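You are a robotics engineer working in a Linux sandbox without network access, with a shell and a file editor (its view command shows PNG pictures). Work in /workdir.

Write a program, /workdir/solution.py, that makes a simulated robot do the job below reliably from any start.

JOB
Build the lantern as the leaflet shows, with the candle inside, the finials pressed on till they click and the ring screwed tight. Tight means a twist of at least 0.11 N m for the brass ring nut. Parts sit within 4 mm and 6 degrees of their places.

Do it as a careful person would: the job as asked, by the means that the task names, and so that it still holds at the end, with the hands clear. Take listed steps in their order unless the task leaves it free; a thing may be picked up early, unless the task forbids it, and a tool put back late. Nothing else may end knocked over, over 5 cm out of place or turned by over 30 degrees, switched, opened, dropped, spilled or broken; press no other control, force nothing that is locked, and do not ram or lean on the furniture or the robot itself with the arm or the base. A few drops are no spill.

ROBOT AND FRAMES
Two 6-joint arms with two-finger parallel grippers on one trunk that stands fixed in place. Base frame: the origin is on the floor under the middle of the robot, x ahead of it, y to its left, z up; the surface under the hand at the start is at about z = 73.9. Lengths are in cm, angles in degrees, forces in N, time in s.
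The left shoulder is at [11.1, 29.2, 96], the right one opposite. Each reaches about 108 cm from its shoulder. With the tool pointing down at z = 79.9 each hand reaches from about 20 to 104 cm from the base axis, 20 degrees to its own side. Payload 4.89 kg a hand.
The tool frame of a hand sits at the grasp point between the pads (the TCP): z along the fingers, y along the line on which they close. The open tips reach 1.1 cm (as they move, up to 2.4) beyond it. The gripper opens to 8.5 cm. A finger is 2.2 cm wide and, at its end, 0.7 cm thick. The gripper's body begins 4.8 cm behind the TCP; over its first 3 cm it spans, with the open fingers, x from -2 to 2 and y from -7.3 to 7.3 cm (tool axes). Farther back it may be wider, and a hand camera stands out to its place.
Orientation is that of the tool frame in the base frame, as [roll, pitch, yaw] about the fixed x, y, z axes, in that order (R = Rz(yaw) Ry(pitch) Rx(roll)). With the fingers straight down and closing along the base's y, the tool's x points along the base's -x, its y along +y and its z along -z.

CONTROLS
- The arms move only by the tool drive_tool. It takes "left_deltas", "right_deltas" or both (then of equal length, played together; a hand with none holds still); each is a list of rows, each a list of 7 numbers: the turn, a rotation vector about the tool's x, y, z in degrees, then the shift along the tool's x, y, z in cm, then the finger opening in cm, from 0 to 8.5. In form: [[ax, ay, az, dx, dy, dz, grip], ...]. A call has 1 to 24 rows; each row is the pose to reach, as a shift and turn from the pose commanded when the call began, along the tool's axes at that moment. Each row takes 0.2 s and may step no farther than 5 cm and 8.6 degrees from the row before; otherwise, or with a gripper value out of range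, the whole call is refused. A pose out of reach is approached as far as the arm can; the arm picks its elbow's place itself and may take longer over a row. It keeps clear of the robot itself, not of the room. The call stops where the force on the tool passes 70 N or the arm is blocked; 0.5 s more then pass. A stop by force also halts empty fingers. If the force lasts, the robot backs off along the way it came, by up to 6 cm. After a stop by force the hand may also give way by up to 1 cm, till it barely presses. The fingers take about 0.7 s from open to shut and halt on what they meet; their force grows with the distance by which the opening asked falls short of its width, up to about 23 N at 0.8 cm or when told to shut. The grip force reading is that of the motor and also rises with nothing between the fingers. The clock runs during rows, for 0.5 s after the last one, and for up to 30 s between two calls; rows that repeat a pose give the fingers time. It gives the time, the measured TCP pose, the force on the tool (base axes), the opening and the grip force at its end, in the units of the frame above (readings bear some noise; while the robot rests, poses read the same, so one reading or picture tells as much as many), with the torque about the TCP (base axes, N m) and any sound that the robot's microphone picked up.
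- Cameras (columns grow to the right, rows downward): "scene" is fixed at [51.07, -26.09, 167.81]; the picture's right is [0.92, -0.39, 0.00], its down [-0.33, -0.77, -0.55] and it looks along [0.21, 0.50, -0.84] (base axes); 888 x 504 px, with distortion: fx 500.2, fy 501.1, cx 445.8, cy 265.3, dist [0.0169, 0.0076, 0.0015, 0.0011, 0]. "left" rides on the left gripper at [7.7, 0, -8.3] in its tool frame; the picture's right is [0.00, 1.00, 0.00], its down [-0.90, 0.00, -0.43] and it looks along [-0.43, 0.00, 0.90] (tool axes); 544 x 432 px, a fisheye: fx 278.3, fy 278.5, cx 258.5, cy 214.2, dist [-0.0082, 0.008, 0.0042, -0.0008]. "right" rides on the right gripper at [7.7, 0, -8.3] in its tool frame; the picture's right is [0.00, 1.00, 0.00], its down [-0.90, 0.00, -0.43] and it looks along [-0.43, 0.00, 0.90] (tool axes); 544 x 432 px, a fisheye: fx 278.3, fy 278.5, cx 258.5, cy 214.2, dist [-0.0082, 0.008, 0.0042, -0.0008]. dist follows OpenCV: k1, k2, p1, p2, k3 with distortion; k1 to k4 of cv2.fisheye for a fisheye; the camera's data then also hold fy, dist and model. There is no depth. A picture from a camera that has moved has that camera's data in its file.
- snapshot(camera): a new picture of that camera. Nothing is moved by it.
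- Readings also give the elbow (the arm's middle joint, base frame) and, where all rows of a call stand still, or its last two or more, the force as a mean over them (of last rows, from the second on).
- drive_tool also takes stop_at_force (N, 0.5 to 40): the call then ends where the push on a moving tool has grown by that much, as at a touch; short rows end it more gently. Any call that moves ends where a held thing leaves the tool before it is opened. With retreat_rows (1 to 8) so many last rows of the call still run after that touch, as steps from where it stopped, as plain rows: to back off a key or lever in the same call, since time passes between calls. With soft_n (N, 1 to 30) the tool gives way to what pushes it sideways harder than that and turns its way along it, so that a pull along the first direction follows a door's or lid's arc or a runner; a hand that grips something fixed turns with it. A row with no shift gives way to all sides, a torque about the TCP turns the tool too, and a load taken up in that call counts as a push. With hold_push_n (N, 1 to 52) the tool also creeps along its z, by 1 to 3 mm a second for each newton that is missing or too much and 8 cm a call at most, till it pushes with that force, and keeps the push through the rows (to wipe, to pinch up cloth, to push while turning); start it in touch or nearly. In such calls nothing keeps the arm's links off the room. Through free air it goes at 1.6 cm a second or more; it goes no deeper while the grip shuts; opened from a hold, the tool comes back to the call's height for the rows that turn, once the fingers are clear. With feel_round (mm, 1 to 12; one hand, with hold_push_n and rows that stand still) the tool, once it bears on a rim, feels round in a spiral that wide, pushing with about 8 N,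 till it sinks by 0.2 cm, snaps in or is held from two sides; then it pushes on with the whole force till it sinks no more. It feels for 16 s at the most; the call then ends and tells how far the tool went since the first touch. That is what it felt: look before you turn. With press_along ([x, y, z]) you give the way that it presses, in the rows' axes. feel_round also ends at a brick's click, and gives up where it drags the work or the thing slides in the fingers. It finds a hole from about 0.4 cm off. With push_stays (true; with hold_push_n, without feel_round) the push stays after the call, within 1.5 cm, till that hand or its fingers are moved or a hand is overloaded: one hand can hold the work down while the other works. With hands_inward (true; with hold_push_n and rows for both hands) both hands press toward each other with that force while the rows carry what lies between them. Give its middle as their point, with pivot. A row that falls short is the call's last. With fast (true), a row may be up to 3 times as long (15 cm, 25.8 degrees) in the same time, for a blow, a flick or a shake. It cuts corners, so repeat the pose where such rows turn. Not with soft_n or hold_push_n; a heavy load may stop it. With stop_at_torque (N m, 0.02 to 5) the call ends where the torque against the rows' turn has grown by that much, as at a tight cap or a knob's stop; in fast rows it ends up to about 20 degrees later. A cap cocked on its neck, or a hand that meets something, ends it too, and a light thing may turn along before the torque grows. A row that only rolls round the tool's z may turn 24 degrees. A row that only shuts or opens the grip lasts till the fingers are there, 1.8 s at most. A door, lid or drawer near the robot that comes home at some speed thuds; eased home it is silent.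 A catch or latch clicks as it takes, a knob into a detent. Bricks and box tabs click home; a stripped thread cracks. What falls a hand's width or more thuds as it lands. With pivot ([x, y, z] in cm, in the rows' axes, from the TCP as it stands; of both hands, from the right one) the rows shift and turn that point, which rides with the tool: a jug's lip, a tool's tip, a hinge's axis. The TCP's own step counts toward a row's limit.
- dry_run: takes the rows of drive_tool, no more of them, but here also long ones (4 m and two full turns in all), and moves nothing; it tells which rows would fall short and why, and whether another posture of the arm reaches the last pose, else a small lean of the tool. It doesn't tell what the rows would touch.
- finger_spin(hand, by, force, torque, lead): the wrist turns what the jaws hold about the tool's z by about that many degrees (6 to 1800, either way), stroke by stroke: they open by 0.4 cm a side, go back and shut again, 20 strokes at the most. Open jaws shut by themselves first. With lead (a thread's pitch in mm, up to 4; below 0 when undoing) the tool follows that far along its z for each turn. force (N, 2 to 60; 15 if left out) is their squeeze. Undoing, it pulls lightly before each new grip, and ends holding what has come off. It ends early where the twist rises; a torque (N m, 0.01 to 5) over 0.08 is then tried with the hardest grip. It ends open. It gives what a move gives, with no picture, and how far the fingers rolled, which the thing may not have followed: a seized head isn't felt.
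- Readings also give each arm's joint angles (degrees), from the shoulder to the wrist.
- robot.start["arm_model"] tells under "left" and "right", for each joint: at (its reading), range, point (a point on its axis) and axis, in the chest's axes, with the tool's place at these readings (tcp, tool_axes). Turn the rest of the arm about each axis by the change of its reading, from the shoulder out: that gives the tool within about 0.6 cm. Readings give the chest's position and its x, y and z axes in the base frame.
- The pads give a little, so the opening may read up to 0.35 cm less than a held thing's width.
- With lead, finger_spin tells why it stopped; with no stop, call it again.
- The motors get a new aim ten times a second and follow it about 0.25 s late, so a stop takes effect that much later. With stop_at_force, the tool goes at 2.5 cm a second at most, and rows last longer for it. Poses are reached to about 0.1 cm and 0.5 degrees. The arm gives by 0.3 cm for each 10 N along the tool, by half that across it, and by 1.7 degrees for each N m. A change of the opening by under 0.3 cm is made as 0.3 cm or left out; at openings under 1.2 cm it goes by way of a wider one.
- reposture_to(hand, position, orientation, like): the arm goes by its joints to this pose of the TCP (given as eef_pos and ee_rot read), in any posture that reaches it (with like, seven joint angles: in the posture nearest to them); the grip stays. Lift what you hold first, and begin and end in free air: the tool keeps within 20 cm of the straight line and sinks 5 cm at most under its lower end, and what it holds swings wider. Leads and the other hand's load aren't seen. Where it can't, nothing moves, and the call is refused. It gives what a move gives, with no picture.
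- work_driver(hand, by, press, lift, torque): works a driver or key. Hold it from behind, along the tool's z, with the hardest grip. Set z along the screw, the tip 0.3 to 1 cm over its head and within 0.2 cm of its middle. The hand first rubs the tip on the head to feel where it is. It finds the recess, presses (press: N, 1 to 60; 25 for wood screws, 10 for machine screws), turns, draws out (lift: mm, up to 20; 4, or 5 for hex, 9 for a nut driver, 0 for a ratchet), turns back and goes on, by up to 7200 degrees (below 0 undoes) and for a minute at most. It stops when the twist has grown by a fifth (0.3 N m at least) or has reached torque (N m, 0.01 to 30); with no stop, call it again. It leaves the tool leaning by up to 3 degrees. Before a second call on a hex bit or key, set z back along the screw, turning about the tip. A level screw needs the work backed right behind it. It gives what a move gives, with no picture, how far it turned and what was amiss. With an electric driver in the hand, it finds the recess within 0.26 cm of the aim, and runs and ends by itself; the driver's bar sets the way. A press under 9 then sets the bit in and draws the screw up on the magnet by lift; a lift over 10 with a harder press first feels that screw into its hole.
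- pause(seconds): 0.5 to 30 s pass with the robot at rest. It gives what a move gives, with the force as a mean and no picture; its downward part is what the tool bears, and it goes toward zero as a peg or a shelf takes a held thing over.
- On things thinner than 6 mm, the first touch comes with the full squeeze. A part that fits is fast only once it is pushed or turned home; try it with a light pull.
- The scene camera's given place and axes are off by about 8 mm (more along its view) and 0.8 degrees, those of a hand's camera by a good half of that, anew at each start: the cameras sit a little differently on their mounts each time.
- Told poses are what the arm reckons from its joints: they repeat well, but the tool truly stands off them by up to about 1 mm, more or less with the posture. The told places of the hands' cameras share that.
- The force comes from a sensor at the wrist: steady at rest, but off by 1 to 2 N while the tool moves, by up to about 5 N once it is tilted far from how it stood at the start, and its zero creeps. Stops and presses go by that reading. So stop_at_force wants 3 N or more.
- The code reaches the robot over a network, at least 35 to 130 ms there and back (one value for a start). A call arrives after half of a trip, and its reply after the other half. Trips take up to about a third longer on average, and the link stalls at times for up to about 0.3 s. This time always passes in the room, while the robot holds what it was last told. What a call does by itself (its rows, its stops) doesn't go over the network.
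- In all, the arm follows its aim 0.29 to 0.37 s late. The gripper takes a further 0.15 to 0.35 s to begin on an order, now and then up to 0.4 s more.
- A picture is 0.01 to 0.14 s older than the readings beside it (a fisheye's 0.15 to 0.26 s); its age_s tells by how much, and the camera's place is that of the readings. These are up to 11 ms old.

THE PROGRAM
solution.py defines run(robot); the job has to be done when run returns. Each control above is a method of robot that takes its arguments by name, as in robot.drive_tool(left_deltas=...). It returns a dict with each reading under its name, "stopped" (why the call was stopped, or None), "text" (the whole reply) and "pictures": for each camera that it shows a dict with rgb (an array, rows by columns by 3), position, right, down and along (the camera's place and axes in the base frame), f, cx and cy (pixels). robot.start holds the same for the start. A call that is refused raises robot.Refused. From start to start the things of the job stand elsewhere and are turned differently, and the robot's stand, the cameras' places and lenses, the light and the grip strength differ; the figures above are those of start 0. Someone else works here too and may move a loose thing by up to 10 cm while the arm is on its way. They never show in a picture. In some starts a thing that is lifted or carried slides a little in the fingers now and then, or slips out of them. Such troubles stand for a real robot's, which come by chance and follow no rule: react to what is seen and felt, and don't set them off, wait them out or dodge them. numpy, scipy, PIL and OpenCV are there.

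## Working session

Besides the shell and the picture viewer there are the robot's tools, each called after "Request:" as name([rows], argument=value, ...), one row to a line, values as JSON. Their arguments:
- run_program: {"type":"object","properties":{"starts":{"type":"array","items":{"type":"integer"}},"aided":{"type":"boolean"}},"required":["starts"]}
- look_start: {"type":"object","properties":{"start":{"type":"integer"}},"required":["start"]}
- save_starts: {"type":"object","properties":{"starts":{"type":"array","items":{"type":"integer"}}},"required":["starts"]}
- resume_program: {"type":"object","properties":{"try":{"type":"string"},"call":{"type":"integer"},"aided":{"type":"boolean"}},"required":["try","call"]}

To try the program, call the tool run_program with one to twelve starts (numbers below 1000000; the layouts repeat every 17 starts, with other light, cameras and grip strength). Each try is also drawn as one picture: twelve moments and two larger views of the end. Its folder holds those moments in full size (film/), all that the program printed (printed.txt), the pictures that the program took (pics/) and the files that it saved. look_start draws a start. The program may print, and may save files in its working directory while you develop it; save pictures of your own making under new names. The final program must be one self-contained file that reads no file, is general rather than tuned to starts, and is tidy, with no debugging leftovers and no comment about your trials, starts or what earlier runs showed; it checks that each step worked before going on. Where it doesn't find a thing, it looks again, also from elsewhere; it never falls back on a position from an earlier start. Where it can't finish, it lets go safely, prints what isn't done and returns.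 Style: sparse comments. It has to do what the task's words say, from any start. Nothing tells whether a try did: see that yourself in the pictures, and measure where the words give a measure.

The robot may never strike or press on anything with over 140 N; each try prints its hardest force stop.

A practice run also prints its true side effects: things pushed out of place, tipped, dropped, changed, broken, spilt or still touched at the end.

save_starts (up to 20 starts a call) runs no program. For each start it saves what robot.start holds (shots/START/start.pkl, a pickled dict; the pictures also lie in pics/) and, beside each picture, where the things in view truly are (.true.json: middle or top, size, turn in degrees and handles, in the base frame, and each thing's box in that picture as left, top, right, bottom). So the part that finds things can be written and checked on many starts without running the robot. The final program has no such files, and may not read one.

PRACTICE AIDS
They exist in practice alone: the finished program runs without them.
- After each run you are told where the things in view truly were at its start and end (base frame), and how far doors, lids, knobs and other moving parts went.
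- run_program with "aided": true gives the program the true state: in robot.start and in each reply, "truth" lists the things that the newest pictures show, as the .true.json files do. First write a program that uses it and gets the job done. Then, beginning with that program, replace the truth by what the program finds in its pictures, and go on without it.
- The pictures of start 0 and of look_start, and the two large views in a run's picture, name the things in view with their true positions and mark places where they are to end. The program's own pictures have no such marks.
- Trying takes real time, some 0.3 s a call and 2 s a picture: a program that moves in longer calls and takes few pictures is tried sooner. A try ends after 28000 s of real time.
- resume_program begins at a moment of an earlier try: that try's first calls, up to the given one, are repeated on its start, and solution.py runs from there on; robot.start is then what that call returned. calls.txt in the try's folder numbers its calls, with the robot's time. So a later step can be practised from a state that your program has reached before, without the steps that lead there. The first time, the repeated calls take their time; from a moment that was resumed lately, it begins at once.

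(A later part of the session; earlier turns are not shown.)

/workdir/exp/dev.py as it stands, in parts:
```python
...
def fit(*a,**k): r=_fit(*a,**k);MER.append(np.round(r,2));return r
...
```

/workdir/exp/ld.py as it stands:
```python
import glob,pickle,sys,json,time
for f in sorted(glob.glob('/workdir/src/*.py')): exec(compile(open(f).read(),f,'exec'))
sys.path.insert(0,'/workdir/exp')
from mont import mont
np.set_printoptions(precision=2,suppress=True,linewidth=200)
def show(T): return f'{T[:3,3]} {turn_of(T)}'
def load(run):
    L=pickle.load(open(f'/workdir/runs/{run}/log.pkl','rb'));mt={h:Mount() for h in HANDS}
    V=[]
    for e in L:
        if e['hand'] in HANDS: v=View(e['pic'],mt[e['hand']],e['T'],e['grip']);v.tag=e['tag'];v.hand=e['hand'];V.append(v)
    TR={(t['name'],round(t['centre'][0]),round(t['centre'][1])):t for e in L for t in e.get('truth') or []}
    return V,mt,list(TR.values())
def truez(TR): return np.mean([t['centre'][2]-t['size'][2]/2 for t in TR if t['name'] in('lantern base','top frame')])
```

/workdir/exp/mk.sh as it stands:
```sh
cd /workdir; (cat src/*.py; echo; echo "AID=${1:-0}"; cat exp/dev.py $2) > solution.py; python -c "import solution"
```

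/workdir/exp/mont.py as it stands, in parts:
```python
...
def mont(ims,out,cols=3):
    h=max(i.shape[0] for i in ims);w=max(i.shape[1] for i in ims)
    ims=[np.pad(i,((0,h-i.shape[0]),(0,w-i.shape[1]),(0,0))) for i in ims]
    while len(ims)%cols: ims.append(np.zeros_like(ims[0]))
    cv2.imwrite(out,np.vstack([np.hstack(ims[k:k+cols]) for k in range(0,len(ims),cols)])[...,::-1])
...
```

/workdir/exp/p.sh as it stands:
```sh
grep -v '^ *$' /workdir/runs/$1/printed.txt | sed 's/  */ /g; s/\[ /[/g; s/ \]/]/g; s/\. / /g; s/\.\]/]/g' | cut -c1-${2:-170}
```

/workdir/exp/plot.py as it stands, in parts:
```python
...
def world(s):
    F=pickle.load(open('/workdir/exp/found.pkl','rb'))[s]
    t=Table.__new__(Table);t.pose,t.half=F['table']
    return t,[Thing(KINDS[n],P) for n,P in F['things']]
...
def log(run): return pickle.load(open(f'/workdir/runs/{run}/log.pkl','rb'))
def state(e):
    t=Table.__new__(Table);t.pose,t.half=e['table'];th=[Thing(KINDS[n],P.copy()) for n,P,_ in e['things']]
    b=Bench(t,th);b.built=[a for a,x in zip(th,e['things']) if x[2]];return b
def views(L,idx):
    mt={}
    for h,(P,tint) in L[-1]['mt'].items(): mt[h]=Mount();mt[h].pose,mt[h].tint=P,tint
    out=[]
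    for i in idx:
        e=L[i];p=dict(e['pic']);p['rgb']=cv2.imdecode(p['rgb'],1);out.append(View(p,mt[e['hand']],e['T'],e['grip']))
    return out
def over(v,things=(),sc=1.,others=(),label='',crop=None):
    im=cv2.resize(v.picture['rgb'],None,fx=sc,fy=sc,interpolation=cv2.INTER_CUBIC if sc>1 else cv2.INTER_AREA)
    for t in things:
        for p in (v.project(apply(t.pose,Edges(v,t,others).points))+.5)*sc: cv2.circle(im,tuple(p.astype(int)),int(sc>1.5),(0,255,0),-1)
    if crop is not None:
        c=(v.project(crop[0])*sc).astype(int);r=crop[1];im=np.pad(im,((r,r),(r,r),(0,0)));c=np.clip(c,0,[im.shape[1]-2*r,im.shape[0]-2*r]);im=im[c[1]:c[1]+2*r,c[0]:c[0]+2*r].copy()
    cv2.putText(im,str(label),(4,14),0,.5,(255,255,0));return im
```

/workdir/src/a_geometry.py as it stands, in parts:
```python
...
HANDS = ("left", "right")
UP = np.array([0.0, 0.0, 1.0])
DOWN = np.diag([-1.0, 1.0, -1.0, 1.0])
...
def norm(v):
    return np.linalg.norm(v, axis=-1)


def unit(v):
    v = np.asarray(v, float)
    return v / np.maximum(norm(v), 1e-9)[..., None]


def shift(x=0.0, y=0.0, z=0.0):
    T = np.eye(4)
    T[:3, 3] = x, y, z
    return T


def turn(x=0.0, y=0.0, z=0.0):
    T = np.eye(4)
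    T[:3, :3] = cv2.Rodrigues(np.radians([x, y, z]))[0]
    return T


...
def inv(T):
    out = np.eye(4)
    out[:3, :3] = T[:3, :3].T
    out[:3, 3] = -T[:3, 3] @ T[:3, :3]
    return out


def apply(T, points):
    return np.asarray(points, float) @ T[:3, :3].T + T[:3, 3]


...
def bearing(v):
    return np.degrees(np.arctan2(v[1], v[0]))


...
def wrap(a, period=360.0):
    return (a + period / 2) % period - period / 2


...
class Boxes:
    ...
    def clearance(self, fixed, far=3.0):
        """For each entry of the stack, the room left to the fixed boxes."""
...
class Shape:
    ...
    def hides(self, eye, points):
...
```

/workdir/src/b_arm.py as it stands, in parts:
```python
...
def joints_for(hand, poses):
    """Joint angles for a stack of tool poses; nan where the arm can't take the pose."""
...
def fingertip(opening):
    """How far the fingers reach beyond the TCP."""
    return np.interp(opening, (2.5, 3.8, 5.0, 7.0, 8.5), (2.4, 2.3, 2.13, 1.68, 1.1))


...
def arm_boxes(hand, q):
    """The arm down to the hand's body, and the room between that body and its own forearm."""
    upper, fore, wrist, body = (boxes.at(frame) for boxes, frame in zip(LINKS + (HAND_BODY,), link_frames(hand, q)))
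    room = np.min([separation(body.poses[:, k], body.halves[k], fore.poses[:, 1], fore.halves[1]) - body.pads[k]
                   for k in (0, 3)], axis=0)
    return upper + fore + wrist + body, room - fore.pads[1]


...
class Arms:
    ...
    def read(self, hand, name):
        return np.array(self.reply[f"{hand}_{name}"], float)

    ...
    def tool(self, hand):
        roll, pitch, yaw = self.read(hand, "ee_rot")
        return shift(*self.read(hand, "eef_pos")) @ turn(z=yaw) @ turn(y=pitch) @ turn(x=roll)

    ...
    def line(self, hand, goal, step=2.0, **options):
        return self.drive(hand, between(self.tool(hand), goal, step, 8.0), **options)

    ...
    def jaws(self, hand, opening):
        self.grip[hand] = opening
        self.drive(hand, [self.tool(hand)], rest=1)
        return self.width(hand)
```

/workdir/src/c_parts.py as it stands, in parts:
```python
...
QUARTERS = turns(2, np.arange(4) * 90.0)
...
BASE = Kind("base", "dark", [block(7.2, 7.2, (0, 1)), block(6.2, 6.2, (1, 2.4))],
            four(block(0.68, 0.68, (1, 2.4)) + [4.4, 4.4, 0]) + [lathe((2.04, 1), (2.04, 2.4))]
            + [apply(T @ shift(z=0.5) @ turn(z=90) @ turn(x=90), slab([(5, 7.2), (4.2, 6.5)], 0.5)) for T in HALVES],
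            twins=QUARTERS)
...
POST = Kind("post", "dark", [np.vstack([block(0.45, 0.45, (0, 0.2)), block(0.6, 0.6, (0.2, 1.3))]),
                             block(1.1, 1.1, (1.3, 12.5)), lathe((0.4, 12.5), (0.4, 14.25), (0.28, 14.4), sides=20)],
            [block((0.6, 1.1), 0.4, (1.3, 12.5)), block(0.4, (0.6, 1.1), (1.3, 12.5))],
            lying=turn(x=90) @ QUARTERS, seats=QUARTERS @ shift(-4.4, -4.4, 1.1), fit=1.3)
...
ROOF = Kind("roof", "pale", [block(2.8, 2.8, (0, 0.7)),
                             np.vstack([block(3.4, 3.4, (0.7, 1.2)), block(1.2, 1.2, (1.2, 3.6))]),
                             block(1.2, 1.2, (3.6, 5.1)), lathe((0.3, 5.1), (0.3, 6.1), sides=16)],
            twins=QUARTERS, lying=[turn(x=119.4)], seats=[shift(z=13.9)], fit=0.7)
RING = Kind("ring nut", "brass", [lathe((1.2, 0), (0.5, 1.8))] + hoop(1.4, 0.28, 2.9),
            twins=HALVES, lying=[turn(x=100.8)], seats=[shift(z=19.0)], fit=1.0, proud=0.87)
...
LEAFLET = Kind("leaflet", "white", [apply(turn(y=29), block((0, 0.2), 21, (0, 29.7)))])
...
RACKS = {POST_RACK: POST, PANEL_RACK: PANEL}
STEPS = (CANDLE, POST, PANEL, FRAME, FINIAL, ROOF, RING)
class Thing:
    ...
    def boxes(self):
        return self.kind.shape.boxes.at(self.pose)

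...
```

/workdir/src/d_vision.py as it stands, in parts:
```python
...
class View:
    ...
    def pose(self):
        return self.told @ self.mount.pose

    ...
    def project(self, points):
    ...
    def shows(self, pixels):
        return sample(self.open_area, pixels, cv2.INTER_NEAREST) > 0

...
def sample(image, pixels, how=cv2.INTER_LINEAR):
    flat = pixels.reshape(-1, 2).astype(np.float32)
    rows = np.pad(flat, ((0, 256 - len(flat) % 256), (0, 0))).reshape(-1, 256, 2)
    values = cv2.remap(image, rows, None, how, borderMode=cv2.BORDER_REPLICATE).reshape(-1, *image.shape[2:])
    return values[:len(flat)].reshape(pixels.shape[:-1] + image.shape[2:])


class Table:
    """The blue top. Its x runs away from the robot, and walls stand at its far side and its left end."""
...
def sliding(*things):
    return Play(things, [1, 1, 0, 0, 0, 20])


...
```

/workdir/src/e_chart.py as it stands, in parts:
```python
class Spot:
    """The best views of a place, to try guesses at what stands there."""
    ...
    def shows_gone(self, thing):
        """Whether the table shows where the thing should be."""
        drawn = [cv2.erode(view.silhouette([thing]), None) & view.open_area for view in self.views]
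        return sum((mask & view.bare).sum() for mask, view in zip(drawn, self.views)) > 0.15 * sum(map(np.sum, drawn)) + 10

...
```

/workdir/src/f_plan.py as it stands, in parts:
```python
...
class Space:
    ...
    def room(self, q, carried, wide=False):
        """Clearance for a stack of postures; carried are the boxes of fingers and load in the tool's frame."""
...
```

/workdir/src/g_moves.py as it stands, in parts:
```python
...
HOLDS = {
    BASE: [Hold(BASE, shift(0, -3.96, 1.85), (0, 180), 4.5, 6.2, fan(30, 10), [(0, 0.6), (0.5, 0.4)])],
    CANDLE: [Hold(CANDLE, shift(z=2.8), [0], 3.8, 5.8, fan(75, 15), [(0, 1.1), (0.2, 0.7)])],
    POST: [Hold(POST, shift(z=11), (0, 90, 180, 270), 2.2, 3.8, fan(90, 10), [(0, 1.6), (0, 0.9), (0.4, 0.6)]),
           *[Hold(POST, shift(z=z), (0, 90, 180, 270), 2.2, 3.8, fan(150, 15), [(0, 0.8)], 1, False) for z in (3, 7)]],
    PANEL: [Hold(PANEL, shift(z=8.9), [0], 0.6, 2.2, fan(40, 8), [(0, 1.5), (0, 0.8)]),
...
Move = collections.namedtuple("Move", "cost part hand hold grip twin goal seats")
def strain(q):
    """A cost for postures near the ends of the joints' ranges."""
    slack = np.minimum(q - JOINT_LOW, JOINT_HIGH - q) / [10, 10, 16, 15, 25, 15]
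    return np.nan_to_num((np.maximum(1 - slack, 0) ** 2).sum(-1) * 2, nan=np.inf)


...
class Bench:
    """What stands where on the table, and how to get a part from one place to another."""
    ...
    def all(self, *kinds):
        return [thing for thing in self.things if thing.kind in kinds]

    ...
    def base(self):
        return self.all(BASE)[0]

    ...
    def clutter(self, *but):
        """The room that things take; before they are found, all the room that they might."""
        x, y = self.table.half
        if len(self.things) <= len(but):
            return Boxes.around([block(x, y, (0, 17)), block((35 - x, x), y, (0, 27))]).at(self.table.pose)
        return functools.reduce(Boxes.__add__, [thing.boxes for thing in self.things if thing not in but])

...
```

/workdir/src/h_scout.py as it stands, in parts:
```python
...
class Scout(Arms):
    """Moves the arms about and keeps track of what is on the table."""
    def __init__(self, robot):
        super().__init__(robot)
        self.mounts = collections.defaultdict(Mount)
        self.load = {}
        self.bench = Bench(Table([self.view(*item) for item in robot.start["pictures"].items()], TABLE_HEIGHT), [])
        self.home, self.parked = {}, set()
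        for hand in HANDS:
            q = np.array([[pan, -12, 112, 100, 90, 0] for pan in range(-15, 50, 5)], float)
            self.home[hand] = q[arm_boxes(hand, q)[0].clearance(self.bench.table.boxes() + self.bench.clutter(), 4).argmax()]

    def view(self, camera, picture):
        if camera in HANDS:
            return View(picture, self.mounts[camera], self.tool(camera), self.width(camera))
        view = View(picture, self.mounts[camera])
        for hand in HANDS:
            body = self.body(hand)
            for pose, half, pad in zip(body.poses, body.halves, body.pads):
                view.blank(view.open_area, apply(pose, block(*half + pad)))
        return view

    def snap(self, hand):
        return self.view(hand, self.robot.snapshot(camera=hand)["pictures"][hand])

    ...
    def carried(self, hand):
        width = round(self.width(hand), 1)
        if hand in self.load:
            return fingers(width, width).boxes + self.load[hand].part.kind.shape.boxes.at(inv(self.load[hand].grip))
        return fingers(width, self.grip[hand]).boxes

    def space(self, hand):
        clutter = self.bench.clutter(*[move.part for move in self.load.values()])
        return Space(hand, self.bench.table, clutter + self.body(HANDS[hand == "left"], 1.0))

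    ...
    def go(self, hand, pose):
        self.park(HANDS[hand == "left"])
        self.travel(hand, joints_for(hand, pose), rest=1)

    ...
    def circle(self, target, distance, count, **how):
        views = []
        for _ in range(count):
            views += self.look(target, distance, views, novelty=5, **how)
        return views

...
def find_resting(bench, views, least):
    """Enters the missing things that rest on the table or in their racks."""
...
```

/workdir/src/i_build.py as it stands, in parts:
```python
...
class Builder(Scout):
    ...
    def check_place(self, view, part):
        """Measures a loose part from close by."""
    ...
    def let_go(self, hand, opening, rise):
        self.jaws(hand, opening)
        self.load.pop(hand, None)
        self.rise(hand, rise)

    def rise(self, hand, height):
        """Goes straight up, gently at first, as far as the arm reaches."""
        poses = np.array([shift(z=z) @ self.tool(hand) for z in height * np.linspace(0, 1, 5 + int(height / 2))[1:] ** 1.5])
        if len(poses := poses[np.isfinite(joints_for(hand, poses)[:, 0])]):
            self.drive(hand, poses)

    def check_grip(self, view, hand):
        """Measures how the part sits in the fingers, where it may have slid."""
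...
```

```bash
cd /workdir && sh exp/p.sh 019_start8 | awk '/MOVE.*panel/{n++} n>2' | grep -v ' place \| rate ' | sed -E 's/(lantern \[[^]]*\] [0-9.]*) \[[^]]*\]/\1/' | cut -c1-120 > /tmp/o; wc -l /tmp/o; head -90 /tmp/o
```

```text
153 /tmp/o
MOVE t377.6 c188 panel right cost 3.8 lean 0/0 [86 -26 81]->[73 -2 77] 
 #45 grip [-0.03 0.01 0.03][0 0 0] [0.97]
 lantern [0.1 -0 0.01] 0.2 [0.73 0.86]
 c200 at_forc7 d[-0.06 -0 0.29] z87.46 F[-0 -1 4] M0.02 w0.59 
 #46
MOVE t408.1 c203 panel right cost 3.5 lean 0/0 [87 -22 81]->[68 3 77] 
 #48 grip [-0.01 0.03 0][0.2 0.3 0.1] [0.95]
 lantern [-0.05 -0.05 -0.01] 0.0 [0.78 0.79]
 c213 at_forc4 STOP d[-0 0.04 1.56] z97.99 F[1 -1 0] M0.02 w0.59 
 c217 at_forc7 STOP d[0.08 0.03 0.34] z86.77 F[0 -1 0] M0.01 w0.59 
 #49
MOVE t438.5 c220 top frame left cost 4.6 lean 0/0 [74 -13 75]->[73 3 88] 
 #51 grip [0.01 0.07 0.03][-0.1 -0.4 0.2] [0.86]
 lantern [0.03 0.1 -0] 0.1 [0 0.35 0.5 0.75]
 c232 at_forc7 STOP d[0.02 -0.01 0.32] z90.65 F[-0 -0 0] M0.01 w3.08 
 #52
MOVE t468.0 c235 finial right cost 8.0 lean 49/64 [64 30 76]->[77 7 90] 
 replan
MOVE t482.3 c239 finial right cost 8.0 lean 49/64 [64 30 76]->[77 7 90] 
 #55 grip [-0.16 -0.02 0.09][1.7 -0.1 2.6] [0.65]
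 lantern [-0.03 -0.08 0.01] 0.6 [0.91]
 #56
MOVE t509.4 c253 finial left cost 11.8 lean 1/1 [77 38 76]->[65 -16 76] relay
 replan
MOVE t523.4 c257 finial left cost 11.8 lean 1/1 [77 38 76]->[65 -16 76] relay
 #59 grip [-0.05 -0.01 -0.05][-1.3 2.1 -3] [0.63]
MOVE t549.9 c270 finial right cost 8.0 lean 49/64 [66 -17 76]->[77 -2 90] 
 replan
MOVE t562.6 c273 finial right cost 8.4 lean 49/64 [66 -17 76]->[77 -2 90] 
 #62 grip [0.07 -0.03 0.05][1.9 -1.2 0.6] [0.51]
 lantern [0.09 0.12 -0] 0.3 [0.86]
 #63
MOVE t590.0 c287 finial left cost 11.9 lean 33/80 [76 29 76]->[69 7 90] 
 #65 grip [-0 0.02 0.1][-0.6 2.4 1] [0.72]
 lantern [-0.05 0.07 0.03] 0.9 [0.82]
 #66
MOVE t620.3 c302 finial left cost 13.2 lean 12/12 [91 6 76]->[65 -16 76] relay
 replan
MOVE t629.6 c305 finial left cost 13.1 lean 12/2 [91 6 76]->[67 -18 76] relay
 #69 grip [-0.02 -0.01 -0.02][-1.3 -0.5 0.2] [0.45]
 c317 at_forc4 STOP d[-0.07 -0.04 0.77] z78.12 F[-0 -0 1] M0.01 w2.28 
 c320 at_forc4 STOP d[-0.02 -0.04 0.78] z78.09 F[-1 -0 1] M0.01 w2.28 
 c323 at_forc4 STOP d[-0.02 -0.02 0.6] z78.07 F[-0 0 1] M0.01 w2.28 
 c326 at_forc4 STOP d[-0.1 -0.07 0.71] z78.09 F[-0 -0 0] M0.0 w2.28 
 c329 at_forc4 STOP d[-0.07 -0.1 0.8] z78.02 F[-0 0 0] M0.01 w2.28 
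 c332 at_forc4 STOP d[-0.03 -0.04 0.64] z77.92 F[-1 1 0] M-0.01 w2.24 
 c335 at_forc4 STOP d[0.05 0.05 0.45] z77.91 F[0 0 0] M0.0 w2.24 
 c338 at_forc4 STOP d[-0.03 0 0.3] z77.88 F[-0 1 1] M0.0 w2.24 
 c341 at_forc4 STOP d[0.04 -0.01 0.32] z77.87 F[-0 -0 1] M0.01 w2.24 
 c344 at_forc4 STOP d[0.02 0.03 0.44] z77.85 F[0 -0 0] M0.0 w2.19 
 c347 at_forc4 STOP d[-0.02 -0.01 0.53] z77.76 F[-0 0 0] M0.01 w2.19 
 c350 at_forc4 STOP d[-0.03 0.02 0.54] z77.66 F[-1 1 -0] M0.0 w2.19 
 c353 at_forc4 STOP d[-0.03 -0.04 0.42] z77.56 F[-1 1 0] M0.01 w2.19 
 c356 at_forc4 STOP d[0.01 -0.01 0.3] z77.55 F[-0 0 1] M0.0 w2.19 
MOVE t709.8 c361 finial right cost 7.8 lean 49/64 [66 -17 76]->[68 -1 90] 
 replan
MOVE t718.1 c364 finial left cost 8.7 lean 42/72 [65 -16 76]->[68 -1 90] 
 replan
MOVE t726.3 c367 finial left cost 11.3 lean 26/88 [65 -16 76]->[68 -1 90] 
 replan
MOVE t732.0 c369 finial right cost 9.4 lean 33/80 [65 -17 76]->[68 -1 90] 
 replan
MOVE t741.1 c372 finial left cost 11.3 lean 26/88 [65 -17 76]->[68 -1 90] 
 #75 grip [-0.04 0 -0.03][-0.1 1.8 1] [0.67]
 lantern [-0.05 -0 -0] 0.2 [0.81]
 #76 #77 lantern [0.12 -0.01 -0] 0.5 [0.79]
 c391 at_forc5 STOP d[-0.02 -0.08 0.54] z94.39 F[-1 0 2] M0.0 w0.0 
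 c392 push_n15 d[0.02 0.04 -0.15] z94.24 F[-1 0 14] M0.0 w0.0 snap
 #78 lantern [-0.04 -0.01 0.04] 0.0 [0.86]
 c397 at_forc5 STOP d[-0 -0.02 0.51] z94.39 F[-0 0 1] M0.01 w0.0 
 c398 push_n15 d[0 -0.03 -0.16] z94.23 F[-1 1 16] M0.0 w0.0 snap
 #79 lantern [-0.01 -0.02 -0.03] 0.0 [0.89]
 c403 at_forc5 STOP d[0.03 0 0.53] z94.38 F[-0 -0 1] M0.0 w0.0 
 c404 push_n15 d[0.02 -0.02 -0.14] z94.24 F[-1 1 14] M0.01 w0.0 snap
 #80 lantern [0.01 0.02 0] 0.0 [0.88]
 c409 at_forc5 STOP d[0 -0.06 0.55] z94.40 F[-0 0 1] M0.0 w0.0 
 c410 push_n15 d[0.09 -0.01 -0.17] z94.23 F[-1 1 14] M-0.01 w0.0 snap
MOVE t808.0 c411 roof right cost 3.9 lean 0/0 [73 -35 78]->[73 3 88] 
 #82 grip [0.05 0 0.16][0.1 -0.7 -0.1] [0.71]
 lantern [-0.02 -0.09 -0.02] 0.0 [0.77]
 c422 at_forc4 STOP d[-0 0.05 0.21] z94.60 F[0 -2 -1] M0.02 w2.4 
 #83
MOVE t833.3 c425 ring nut left cost 11.0 lean 45/56 [69 36 75]->[68 -19 75] relay
Looking again: the fingers missed the ring nut.
 ident ring nut [67.9 37.8 75.3] -0.2 0.84
SEARCHED 866.0 89 missing []
MOVE t866.0 c442 ring nut left cost 11.0 lean 45/56 [68 38 75]->[68 -19 75] relay
Looking again: the fingers missed the ring nut.
 ident ring nut [69.5 38.8 75.3] -0.2 0.84
SEARCHED 895.1 94 missing []
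```

```bash
cd /workdir && tail -n +91 /tmp/o | grep -v 'SEARCHED\|ident' | cut -c1-90 | sed 's/push_n//; s/at_torq0.1//' | awk 'NR<16 || (NR<45 && NR%2==0) || NR%5==0'; sh exp/p.sh 019_start8 | awk '/MOVE/{f=0} /MOVE.*(fini|ring)/{f=1} f' | grep place | cut -c1-50 | paste - - - ; sh exp/p.sh 019_start8 | grep -B3 -A6 'Looking again' | head -24 | cut -c1-110
```

```text
MOVE t895.1 c458 ring nut left cost 13.0 lean 45/56 [69 39 75]->[68 -19 75] relay
Looking again: the fingers missed the ring nut.
MOVE t928.3 c475 ring nut left cost 13.0 lean 45/56 [68 40 75]->[68 -19 75] relay
Looking again: the fingers missed the ring nut.
MOVE t956.1 c491 ring nut left cost 15.0 lean 45/56 [68 42 75]->[68 -19 75] relay
Looking again: the fingers missed the ring nut.
MOVE t989.3 c508 ring nut left cost 15.0 lean 45/56 [67 43 75]->[68 -19 75] relay
 #110 grip [-0.04 0.04 0.04][-0.1 0.2 0.1] [0.92]
 c519 at_forc4 STOP d[-0.02 0.02 0.36] z78.04 F[-1 1 1] M-0.16 w3.37 
MOVE t1015.1 c521 ring nut left cost 3.5 lean 0/0 [68 -19 77]->[73 3 94] 
 #112 grip [-0.08 0.05 -0.04][-0.1 -0.3 -0] [0.81]
 lantern [-0.04 0.06 0.01] 0.0 [0.77]
 c533 8, d[-0.01 0 -0.18] z98.34 F[1 -1 7] M0.03 w0.56 
 c539 8, d[0.04 -0.07 -0.04] z98.53 F[-2 -2 6] M0.03 w0.56 
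 c545 8, d[0 0.01 -0.06] z98.65 F[-1 3 8] M0.02 w0.53 
 c551 8, d[0 0.04 -0.06] z98.80 F[-1 0 6] M0.02 w0.53 
 c563 8, d[-0.03 0.06 -0.06] z99.14 F[-1 0 7] M0.01 w0.56 
 c575 8, d[0 0.06 -0.06] z99.46 F[-0 0 8] M0.03 w0.56 
 c587 8, d[0.04 -0.09 -0.05] z99.74 F[-1 -2 6] M0.03 w0.56 
 c599 8, d[-0.06 0.03 0.31] z100.30 F[-3 1 14] M0.0 w0.0 
 c605 8, d[-0.05 0.01 -0.14] z100.29 F[-1 0 8] M0.01 w0.0 
 c611 8, d[-0.09 -0.03 -0.2] z100.30 F[-1 -1 10] M0.0 w0.0 
 c623 8, d[0.02 -0.06 -0.23] z100.29 F[-1 -1 6] M0.0 w0.0 
 c635 8, d[-0.05 -0.07 -0.21] z100.30 F[-1 1 9] M0.0 w0.0 
 c647 8, d[-0.07 -0.08 -0.23] z100.30 F[-2 0 7] M-0.02 w0.0 
 c659 8, d[0.05 -0.05 -0.25] z100.30 F[-1 1 7] M0.0 w0.0 
 c665 8, d[0.03 -0.08 -0.2] z100.30 F[-1 1 7] M0.01 w0.0 
 c671 8, d[0.03 0.08 -0.2] z100.31 F[-0 2 9] M0.02 w0.0 
 c678 15 d[0 -0.01 0] z100.28 F[-1 2 15] M0.02 w0.0 
 c680 15 d[0.01 0 0] z100.28 F[-2 1 14] M0.02 w0.0 
 c682 15 d[0.01 0 0] z100.28 F[-3 2 16] M0.02 w0.0 
 c684 15 d[0.01 0 0] z100.28 F[-2 1 15] M0.02 w0.0 
 c685 15 d[0 0 0] z100.28 F[-2 2 14] M0.02 w0.0 
 c690 15 d[0.01 -0.01 0] z100.28 F[-2 2 14] M0.01 w0.0 
 c695 15 d[0.01 0 0] z100.28 F[-1 2 14] M0.02 w0.0 
 #53 place [-0.22 -0.02 -0] 12.4 [0.68]	 #54 place [-0.1 -0 -0] 2.0 [0.62]	 #57 place [-0.09 0.04 0] 10.4 [0.5]
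 #58 place [0.05 0.06 0] 4.2 [0.48]	 #60 place [0.08 -0.07 0] 6.2 [0.58]	 #61 place [0.02 0 0] 3.6 [0.63]
 #64 place [0.1 0.11 -0] 4.8 [0.63]	 #67 place [0.04 -0.11 -0] 10.3 [0.65]	 #68 place [-0.05 0.18 0] 3.0 [0.49]
 #70 place [-1.09 0.84 -0] 28.3 [0.42]	 #71 place [0.36 -0.13 -0] 33.9 [0.7]	 #72 place [-0.01 -0.61 -0] 9.1 [0.73]
 #73 place [0.26 0.42 -0] 6.3 [0.58]	 #74 place [-0.24 -0.38 -0] 5.1 [0.7]	 #84 place [-0.02 -0.12 -0] 0.6 [0.88]
 #89 place [0.06 -0.12 0] 1.8 [0.72]	 #94 place [-0.07 -0.15 -0] 1.5 [0.49]	 #99 place [0.08 -0.21 -0] 0.5 [0.63]
 #104 place [0.11 -0.22 -0] 2.4 [0.7]	 #109 place [-0.13 -0.09 -0] 3.5 [0.54]	 #111 place [0.05 -0.07 0] 0.5 [0.85]
 #17 grip [-0.01 0.1 0.07][0 -0 0] [0.77]
 c47 at_forc4 STOP d[0.04 0.05 0.31] z78.11 F[-1 0 -2] M0.02 w4.4 
MOVE t118.4 c49 candle right cost 4.0 lean 0/0 [64 22 77]->[73 3 76] 
 #18Looking again: the candle is not where it was.
 ident candle [73.3 19.6 77.4] 1.0 0.89
SEARCHED 147.6 23 missing []
MOVE t147.6 c62 candle left cost 4.0 lean 0/0 [73 20 77]->[73 3 76] 
 #23 place [-0.07 -0.1 -0] 2.4 [0.73]
 #24 grip [-0.04 0.05 0.11][-0.1 -0.6 -0] [0.67]
 lantern [0.06 0.03 -0] 0.1 [0.83]
--
 #83
MOVE t833.3 c425 ring nut left cost 11.0 lean 45/56 [69 36 75]->[68 -19 75] relay
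 #84 place [-0.02 -0.12 -0] 0.6 [0.88]
Looking again: the fingers missed the ring nut.
 ident ring nut [67.9 37.8 75.3] -0.2 0.84
SEARCHED 866.0 89 missing []
MOVE t866.0 c442 ring nut left cost 11.0 lean 45/56 [68 38 75]->[68 -19 75] relay
 #89 place [0.06 -0.12 0] 1.8 [0.72]
Looking again: the fingers missed the ring nut.
 ident ring nut [69.5 38.8 75.3] -0.2 0.84
SEARCHED 895.1 94 missing []
MOVE t895.1 c458 ring nut left cost 13.0 lean 45/56 [69 39 75]->[68 -19 75] relay
 #94 place [-0.07 -0.15 -0] 1.5 [0.49]
```

```bash
cd /workdir && cat > exp/res.py <<'E'
import sys,pickle,base64
e=pickle.load(open(f'/workdir/runs/{sys.argv[1]}/log.pkl','rb'))[int(sys.argv[2])]
st={k:e[k] for k in('things','table','mt','hand')}
open('/workdir/exp/_res.py','w').write(f'''
import base64
ST=pickle.loads(base64.b64decode({base64.b64encode(pickle.dumps(st))!r}))
def _init(s,robot):
    robot.start=robot.pause(seconds=.5)
    Arms.__init__(s,robot);s.mounts=collections.defaultdict(Mount);s.load={{}}
    for h,(P,t) in ST['mt'].items(): s.mounts[h].pose,s.mounts[h].tint=P,t
    K={{k.name:k for k in (BASE,LEAFLET,*RACKS,*STEPS)}}
    t=Table.__new__(Table);t.pose,t.half=ST['table'];s.bench=Bench(t,[]);s.home={{h:s.home_of(h) for h in HANDS}};s.parked=set()
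    th=s.bench.things=[Thing(K[n],P) for n,P,_ in ST['things']];s.bench.built=[a for a,x in zip(th,ST['things']) if x[2]]
Scout.__init__=_init;Scout.survey=lambda s:None
if any(x[2] for x in ST['things']): Bench.best_site=lambda s:s.base.pose;Bench.next_clearing=lambda s,x:None
'''+(open(sys.argv[3]).read() if len(sys.argv)>3 else ''))
print('call',e['call'],e['tag'])
E
python - <<'E'
p='src/h_scout.py';s=open(p).read()
a=s.index("        self.home, self.parked = {}, set()");b=s.index("    def view(self")
s=s[:a]+'''        self.home, self.parked = {hand: self.home_of(hand) for hand in HANDS}, set()

    def home_of(self, hand):
        q = np.array([[pan, -12, 112, 100, 90, 0] for pan in range(-15, 50, 5)], float)
        return q[arm_boxes(hand, q)[0].clearance(self.bench.table.boxes() + self.bench.clutter(), 4.0).argmax()]

'''+s[b:]
open(p,'w').write(s)
E
cat > exp/x1.py <<'E'
def _b(s):
    ring=s.bench.all(RING)[0];h='left';ring.pose=ring.pose
    for lean,off,depth in((45,.76,.3),(37,.76,.3),(-37,-.76,.3),(37,.68,.32),(45,.7,.33),(29,.6,.3),(-45,-.7,.33)):
        vs=s.circle(ring.centre,28,2,hands=[h])
        if Spot(vs,ring.centre,[]).shows_gone(ring):
            s.bench.things.remove(ring);find_resting(s.bench,vs,.4);ring=s.bench.all(RING)[0]
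        c=apply(ring.pose,[0,0,2.9]);yaw=bearing(ring.pose[:3,2])+180*(lean>0)
        G=inv(ring.pose)@shift(*c)@turn(z=yaw)@turn(y=-lean)@DOWN@shift(-off,0,depth-fingertip(3.35))
        s.grip[h]=5
        try: s.go(h,shift(z=5)@ring.pose@G)
        except Failed as e: print(e);continue
        s.check_place(s.snap(h),ring);T=ring.pose@G
        s.line(h,shift(z=4)@T);s.line(h,T,.5,rest=1,stop_at_force=6);s.snap(h)
        print('LEAN',lean,off,depth,'err',s.tool(h)[:3,3]-T[:3,3],'w',s.jaws(h,3.9),s.jaws(h,0),s.read(h,'wrist_force'));s.snap(h);s.let_go(h,5,8)
Builder.build=_b
E
python exp/res.py 019_start8 83 exp/x1.py; sh exp/mk.sh 0 exp/_res.py
```

```text
call 425 put
```

Request:
resume_program(try="019_start8", call=425)

```text
start 8: the program ran to its end; ended at 978 s after 90 calls; force stops 0; side effects: la ring is still touched; picture: runs/020_start8/film.png
truly, at the start (base frame, cm): lantern base middle [76.7, 6.0, 75.7], turned -67.0 degrees; grooved post middle [90.9, 38.8, 82.2], turned -96.0 degrees; lantern panel middle [87.5, -17.3, 80.6], turned -11.0 degrees; grooved post middle [90.3, 33.3, 82.2], turned 84.0 degrees; lantern panel middle [86.6, -21.8, 80.6], turned -11.0 degrees; grooved post middle [89.7, 27.7, 82.2], turned -6.0 degrees; lantern panel middle [85.7, -26.3, 80.6], turned -11.0 degrees; grooved post middle [89.2, 22.1, 82.2], turned 174.0 degrees; lantern panel middle [84.9, -30.8, 80.6], turned -11.0 degrees; battery candle middle [63.7, 21.6, 77.3], turned 60.0 degrees; top frame middle [73.6, -12.9, 75.0], turned 88.0 degrees; lantern roof middle [72.6, -34.7, 77.6], turned 69.0 degrees; pointed finial middle [64.1, 30.2, 75.4], turned 162.0 degrees; pointed finial middle [76.1, 29.3, 75.4], turned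 16.0 degrees; pointed finial middle [76.7, 38.2, 75.4], turned 45.0 degrees; pointed finial middle [91.1, 6.2, 75.4], turned -62.0 degrees
truly, at the end (base frame, cm): lantern base middle [72.9, 2.7, 75.7], turned -2.0 degrees; grooved post middle [68.3, -1.5, 82.8], turned -3.0 degrees; lantern panel middle [73.2, 7.1, 82.4], turned 178.0 degrees; grooved post middle [77.1, -1.8, 82.8], turned 89.0 degrees; lantern panel middle [68.5, 2.8, 82.4], turned -92.0 degrees; lantern panel middle [72.7, -1.6, 82.4], turned -2.0 degrees; grooved post middle [68.7, 7.3, 82.8], turned -93.0 degrees; lantern panel middle [77.3, 2.7, 82.4], turned -93.0 degrees; top frame middle [72.9, 2.7, 88.6], turned -2.0 degrees; lantern roof middle [72.9, 2.7, 91.4], turned 88.0 degrees; pointed finial middle [77.5, 7.0, 90.5], turned 171.0 degrees; pointed finial middle [68.7, 7.3, 90.5], turned -172.0 degrees; pointed finial middle [77.1, -1.8, 90.5], turned -155.0 degrees; pointed finial middle [68.3, -1.5, 90.5], turned 34.0 degrees; brass ring nut middle [66.5, 39.2, 75.4], turned -10.0 degrees; post block middle [90.0, 30.5, 75.4], turned -96.0 degrees
```

```bash
cd /workdir && sh exp/p.sh 020_start8 | cut -c1-140; cat > exp/v.py <<'E'
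exec(open('/workdir/exp/plot.py').read())
# run, indices, scale, columns, [kind name to crop on, radius px]
L=log(sys.argv[1]);idx=list(eval(sys.argv[2]));sc=float(sys.argv[3]);ims=[]
for i,v in zip(idx,views(L,idx)):
    crop=None
    if len(sys.argv)>5: crop=(apply(v.tool,[0,0,float(sys.argv[5])]),int(sys.argv[6]))
    ims.append(over(v,[],sc,label=f"{i} {L[i]['tag']}",crop=crop))
mont(ims,'v/a.png',int(sys.argv[4]))
E
python exp/v.py 020_start8 "[i for i,e in enumerate(L) if e['tag']=='_b' and L[i-1]['tag']=='_b'][:8]" 1.8 4 2 130
```

```text
 #2 place [-0.02 -0.11 -0] 0.6 [0.87]
 #3LEAN 45 0.76 0.3 err [0.03 -0.01 -0.02] w 3.93 0.0 [-0.9 -0.1 9]
 #4 #7 place [0.08 -0.14 -0] 0.1 [0.71]
 #8LEAN 37 0.76 0.3 err [0.06 -0.01 0.01] w 3.93 0.0 [-0.7 -0.6 9.3]
 #9 #12 place [0.11 -0.04 0] 1.6 [0.74]
 #13LEAN -37 -0.76 0.3 err [-0.01 -0.01 -0.01] w 3.93 0.53 [-0.2 -1.1 13.2]
 #14 ident ring nut [66.3 37.2 75.3] -0.2 0.82
 #17 place [0.04 -0.18 -0] 2.1 [0.64]
 #18LEAN 37 0.68 0.32 err [0.01 0.01 -0.02] w 3.93 0.56 [-5 -2.6 15.1]
 #19 ident ring nut [65.6 37.5 75.3] -0.2 0.9
 #22 place [0.07 -0.29 0] 2.8 [0.53]
 #23LEAN 45 0.7 0.33 err [-0 -0 -0] w 3.93 0.0 [-0.7 -0.1 2.2]
 #24 ident ring nut [65 39 75.3] -0.2 0.89
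 #27 place [-0.06 -0.11 -0] 0.2 [0.75]
 #28The lantern is not finished: a part slipped out of the fingers.
END cpu 3
```

View /workdir/v/a.png

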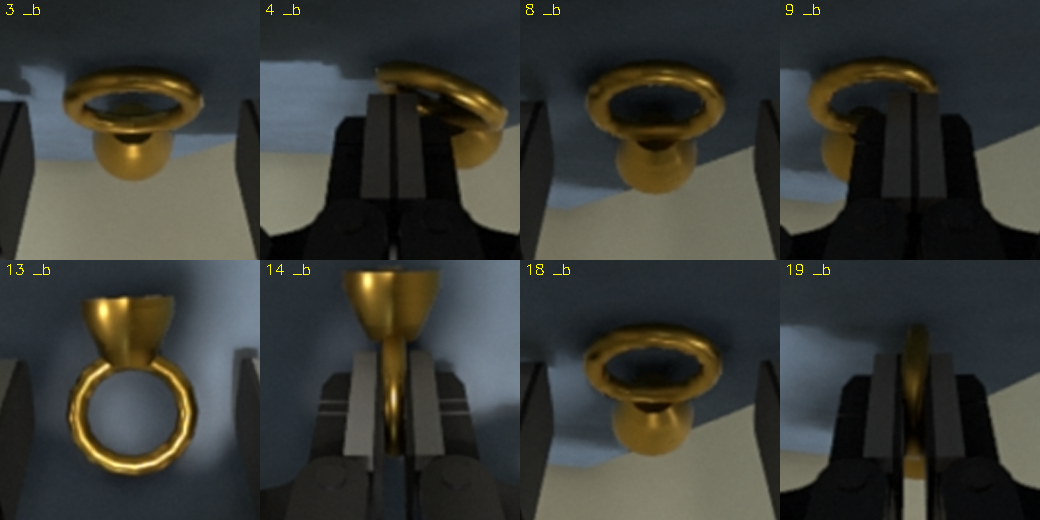

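```bash
cd /workdir && cat > exp/x1.py <<'E'
def _b(s):
    ring=s.bench.all(RING)[0];h='left'
    tests=((0,0,.9),(37,-.1,.42),(45,0,.42),(-37,0,.5),(29,-.2,.5),(-45,-.15,.55),(45,.15,.55),(40,.1,.5))
    for n,(lean,off,depth) in enumerate(tests):
      try:
        vs=s.circle(ring.centre,28,2,hands=[h])
        if Spot(vs,ring.centre,[]).shows_gone(ring):
            s.bench.things.remove(ring);find_resting(s.bench,vs,.4);ring=s.bench.all(RING)[0]
        c=apply(ring.pose,[0,0,0.1]);yaw=bearing(ring.pose[:3,2])+180*(lean>0)
        G=inv(ring.pose)@shift(*c)@turn(z=yaw)@turn(y=-lean)@DOWN@shift(-off,0,depth-fingertip(2.4))
        s.grip[h]=4.4
        s.go(h,shift(z=5)@ring.pose@G)
        s.check_place(s.snap(h),ring);T=ring.pose@G
        s.line(h,shift(z=4)@T);s.line(h,T,.5,rest=1,stop_at_force=6)
        print('LEAN',lean,off,depth,'w',s.jaws(h,0),s.read(h,'wrist_force'));s.rise(h,4);s.snap(h)
        s.load[h]=Move(0,ring,h,HOLDS[ROOF][0],G,0,0,0);s.first_down=-s.tool(h)[2,:3];P=ring.pose;s.check_grip(s.snap(h),h);ring.pose=P
        if n<len(tests)-1: s.line(h,T,1,rest=1);s.let_go(h,4.4,8)
        else:
            for y in range(0,360,30):
                T=shift(66,28,s.bench.table.height+1.3)@turn(z=y)@G;q=joints_for(h,T[None])
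                if s.space(h).room(q,s.carried(h))[0]>0 and strain(q)[0]<.5: break
            s.go(h,shift(z=4)@T);s.check_grip(s.snap(h),h);s.line(h,shift(z=-1)@T,.3,stop_at_force=4);print('drop',(s.tool(h)@inv(G))[2,3]-s.bench.table.height,(s.tool(h)@inv(G))[:2,3]);s.let_go(h,4.4,5);s.snap(h)
      except Failed as e: print(e);s.let_go(h,5,5)
Builder.build=_b
E
python exp/res.py 019_start8 83 exp/x1.py; sh exp/mk.sh 0 exp/_res.py
```

```text
call 425 put
```

Request:
resume_program(try="019_start8", call=425)

```text
start 8: the program ran to its end; ended at 1050 s after 135 calls; force stops 0; side effects: none; picture: runs/021_start8/film.png
truly, at the start (base frame, cm): lantern base middle [76.7, 6.0, 75.7], turned -67.0 degrees; grooved post middle [90.9, 38.8, 82.2], turned -96.0 degrees; lantern panel middle [87.5, -17.3, 80.6], turned -11.0 degrees; grooved post middle [90.3, 33.3, 82.2], turned 84.0 degrees; lantern panel middle [86.6, -21.8, 80.6], turned -11.0 degrees; grooved post middle [89.7, 27.7, 82.2], turned -6.0 degrees; lantern panel middle [85.7, -26.3, 80.6], turned -11.0 degrees; grooved post middle [89.2, 22.1, 82.2], turned 174.0 degrees; lantern panel middle [84.9, -30.8, 80.6], turned -11.0 degrees; battery candle middle [63.7, 21.6, 77.3], turned 60.0 degrees; top frame middle [73.6, -12.9, 75.0], turned 88.0 degrees; lantern roof middle [72.6, -34.7, 77.6], turned 69.0 degrees; pointed finial middle [64.1, 30.2, 75.4], turned 162.0 degrees; pointed finial middle [76.1, 29.3, 75.4], turned 16.0 degrees; pointed finial middle [76.7, 38.2, 75.4], turned 45.0 degrees; pointed finial middle [91.1, 6.2, 75.4], turned -62.0 degrees
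truly, at the end (base frame, cm): lantern base middle [72.9, 2.7, 75.7], turned -2.0 degrees; grooved post middle [68.3, -1.5, 82.8], turned -3.0 degrees; lantern panel middle [73.2, 7.1, 82.4], turned 178.0 degrees; grooved post middle [77.1, -1.8, 82.8], turned 89.0 degrees; lantern panel middle [68.5, 2.8, 82.4], turned -92.0 degrees; lantern panel middle [72.7, -1.6, 82.4], turned -2.0 degrees; grooved post middle [68.7, 7.3, 82.8], turned -93.0 degrees; lantern panel middle [77.3, 2.7, 82.4], turned -93.0 degrees; top frame middle [72.9, 2.7, 88.6], turned -2.0 degrees; lantern roof middle [72.9, 2.7, 91.4], turned 88.0 degrees; pointed finial middle [77.5, 7.0, 90.5], turned 171.0 degrees; pointed finial middle [68.7, 7.3, 90.5], turned -172.0 degrees; pointed finial middle [77.1, -1.8, 90.5], turned -155.0 degrees; pointed finial middle [68.3, -1.5, 90.5], turned 34.0 degrees; brass ring nut middle [66.2, 27.9, 76.9], turned 152.0 degrees; post block middle [90.0, 30.5, 75.4], turned -96.0 degrees
```

```bash
cd /workdir && sh exp/p.sh 021_start8 | grep -v place | cut -c1-120
```

```text
LEAN 0 0 0.9 w 2.28 [-0.3 0.1 0.3]
 #3 #4 grip [-0.06 0.03 0.04][-0.1 0.4 -0.1] [0.67]
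LEAN 37 -0.1 0.42 w 2.28 [-0.5 0.6 0.5]
 #8 #9 grip [0.04 -0 0.03][-0 -0.1 -0.2] [0.88]
LEAN 45 0 0.42 w 2.28 [-0.5 0.2 0.7]
 #13 #14 grip [0.03 0.01 -0.01][-0.1 -0 -0] [0.82]
LEAN -37 0 0.5 w 2.28 [-0.4 -0.2 0.4]
 #18 #19 grip [-0.15 0.02 0.18][0 0.5 -0.1] [0.78]
LEAN 29 -0.2 0.5 w 2.28 [-0.5 0.1 0.5]
 #23 #24 grip [0.01 -0.01 0.03][-0 -0.3 -0.1] [0.92]
LEAN -45 -0.15 0.55 w 2.31 [-0.8 0.4 0.7]
 #28 #29 grip [-0.06 0.01 0.07][0 -0.1 -0] [0.49]
LEAN 45 0.15 0.55 w 2.28 [-1 0.2 0.6]
 #33 #34 grip [0.03 0.05 0.01][0 0.3 0.1] [0.85]
LEAN 40 0.1 0.5 w 2.28 [-0.5 0.4 0.6]
 #38 #39 grip [-0.04 -0.01 -0.04][-0.1 0.2 -0.1] [0.81]
 #40 grip [0.09 0.02 0.16][0.1 -0.6 0.1] [0.59]
 c132 at_forc4 STOP d[0.01 0.04 0.85] z76.68 F[-0 1 1] M-0.1 w2.28 
drop 1.1607126618559676 [66.02 28.04]
 #41END cpu 3
```

```bash
cd /workdir && cat > exp/t12.py <<'E'
exec(open('/workdir/exp/plot.py').read())
ims=[]
for run in('018_start0','019_start8'):
    L=log(run)
    for i,e in enumerate(L):
        if e['tag']=='pick':
            b=state(e);v,=views(L,[i]);p=min(b.things,key=lambda t:norm(t.centre+10*UP-v.tool[:3,3]))
            if p.kind is POST: ims.append((255*(over(v,[],1.6,label=i,crop=(apply(p.pose,[0,0,11]),100))/255)**.6).astype(np.uint8))
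mont(ims,'v/a.png',4)
E
python exp/t12.py
```

```text
(no output)
```

View /workdir/v/a.png

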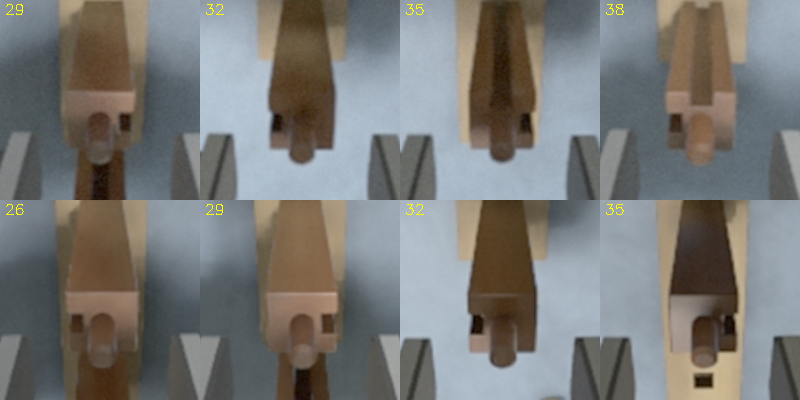

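```bash
cd /workdir && cat >> src/e_chart.py <<'E'


def groove_signs(views, post, others):
    """For each quarter turn of a post, how much darker than their flanks its grooves would be."""
    lines = [(0.85, 12.5)] * 6 + [(1.1, z) for z in np.arange(5, 12.1)]
    probes = np.array([[(x, y, z) for y in (-0.75, 0, 0.75)] for x, z in lines])
    faces = np.zeros(4)
    for view, (k, quarter) in itertools.product(views, enumerate(QUARTERS)):
        face = Thing(POST, post.pose @ quarter)
        points = apply(face.pose, probes).reshape(-1, 3)
        pixels = view.project(points)
        hidden = np.any([thing.hides(view.eye, points) for thing in [face, *others] if thing is not post], axis=0)
        light = np.log(sample(view.balanced, pixels)[:, 0] + 0.003).reshape(-1, 3)
        normals = np.where(probes[:, :1, 0] > 1, face.pose[:3, 0], face.pose[:3, 2])
        weight = np.clip((normals * unit(view.eye - points[1::3])).sum(1) * 3 - 0.3, 0, 1)
        weight *= (view.shows(pixels) & ~hidden).reshape(-1, 3).all(1) * np.minimum(norm(pixels[::3] - pixels[1::3]) / 9, 1) ** 2
        faces[k] += weight @ np.clip(light[:, ::2].mean(1) - light[:, 1] - 0.15, -0.15, 0.4)
    return faces + np.roll(faces, -1)
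E
cat > exp/t10.py <<'E'
exec(open('/workdir/exp/plot.py').read())
F=pickle.load(open('exp/found.pkl','rb'))
for s in F:
    V,mt,TR=load(f'017_start{s}');t,things=world(s)
    for h in mt: mt[h].pose=F[s]['mt'][h]
    print(s,end=' ')
    for p in [a for a in things if a.kind is POST]:
        x=min((x for x in TR if x['name']=='grooved post'),key=lambda x:norm(x['centre']-p.centre))
        k=round(wrap(x['yaw']-bearing(p.pose[:3,0]))/90)%4
        sc=groove_signs(V,p,things);print(f'{sc[k]-np.delete(sc,k).max():+.1f}',end=' ')
    print(end='| ')
for run in('018_start0','019_start8','018_start8'):
    L=log(run);print()
    for i,e in enumerate(L):
        if e['tag']=='pick':
            b=state(e);v,=views(L,[i]);p=min(b.things,key=lambda t:norm(t.centre+10*UP-v.tool[:3,3]))
            if p.kind is POST: fit([v],[p],[sliding(p)],b.things);print(groove_signs([v],p,b.things).round(1),end=' ')
E
python exp/t10.py
```

```text
17 +6.9 +4.6 +5.6 +4.1 | 18 +5.6 +2.0 +2.5 +0.7 | 20 +3.6 +9.8 +7.7 +11.9 | 21 +3.4 +5.0 +4.3 +13.5 | 22 +0.6 +2.7 +3.5 +4.2 | 23 +16.4 +7.5 +7.4 +5.1 | 24 +5.4 +3.8 +2.8 +3.6 | 26 +3.2 +5.9 +4.7 +8.4 | 27 +6.9 +4.7 +2.6 +2.9 | 28 +5.8 +4.2 +3.4 +3.6 | 29 +1.6 +3.2 +3.4 +7.3 | 
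[ 2.4  1.  -0.8  0.5] [ 2.4 -0.9 -0.8  2.5] [7.3 7.3 2.4 2.4] [ 7.3  2.4 -0.9  4. ] 
[ 2.4 -0.9 -1.6  1.7] [ 2.4  0.6 -2.7 -0.9] [ 2.4 -0.2  0.8  3.5] [ 2.4  1.  -2.3 -0.9] 
[ 7.3  2.4 -0.6  4.4] [ 7.3  4.  -0.9  2.4] [ 2.4 -0.3  0.2  2.9] [ 2.4  0.9 -2.4 -0.9] 
```

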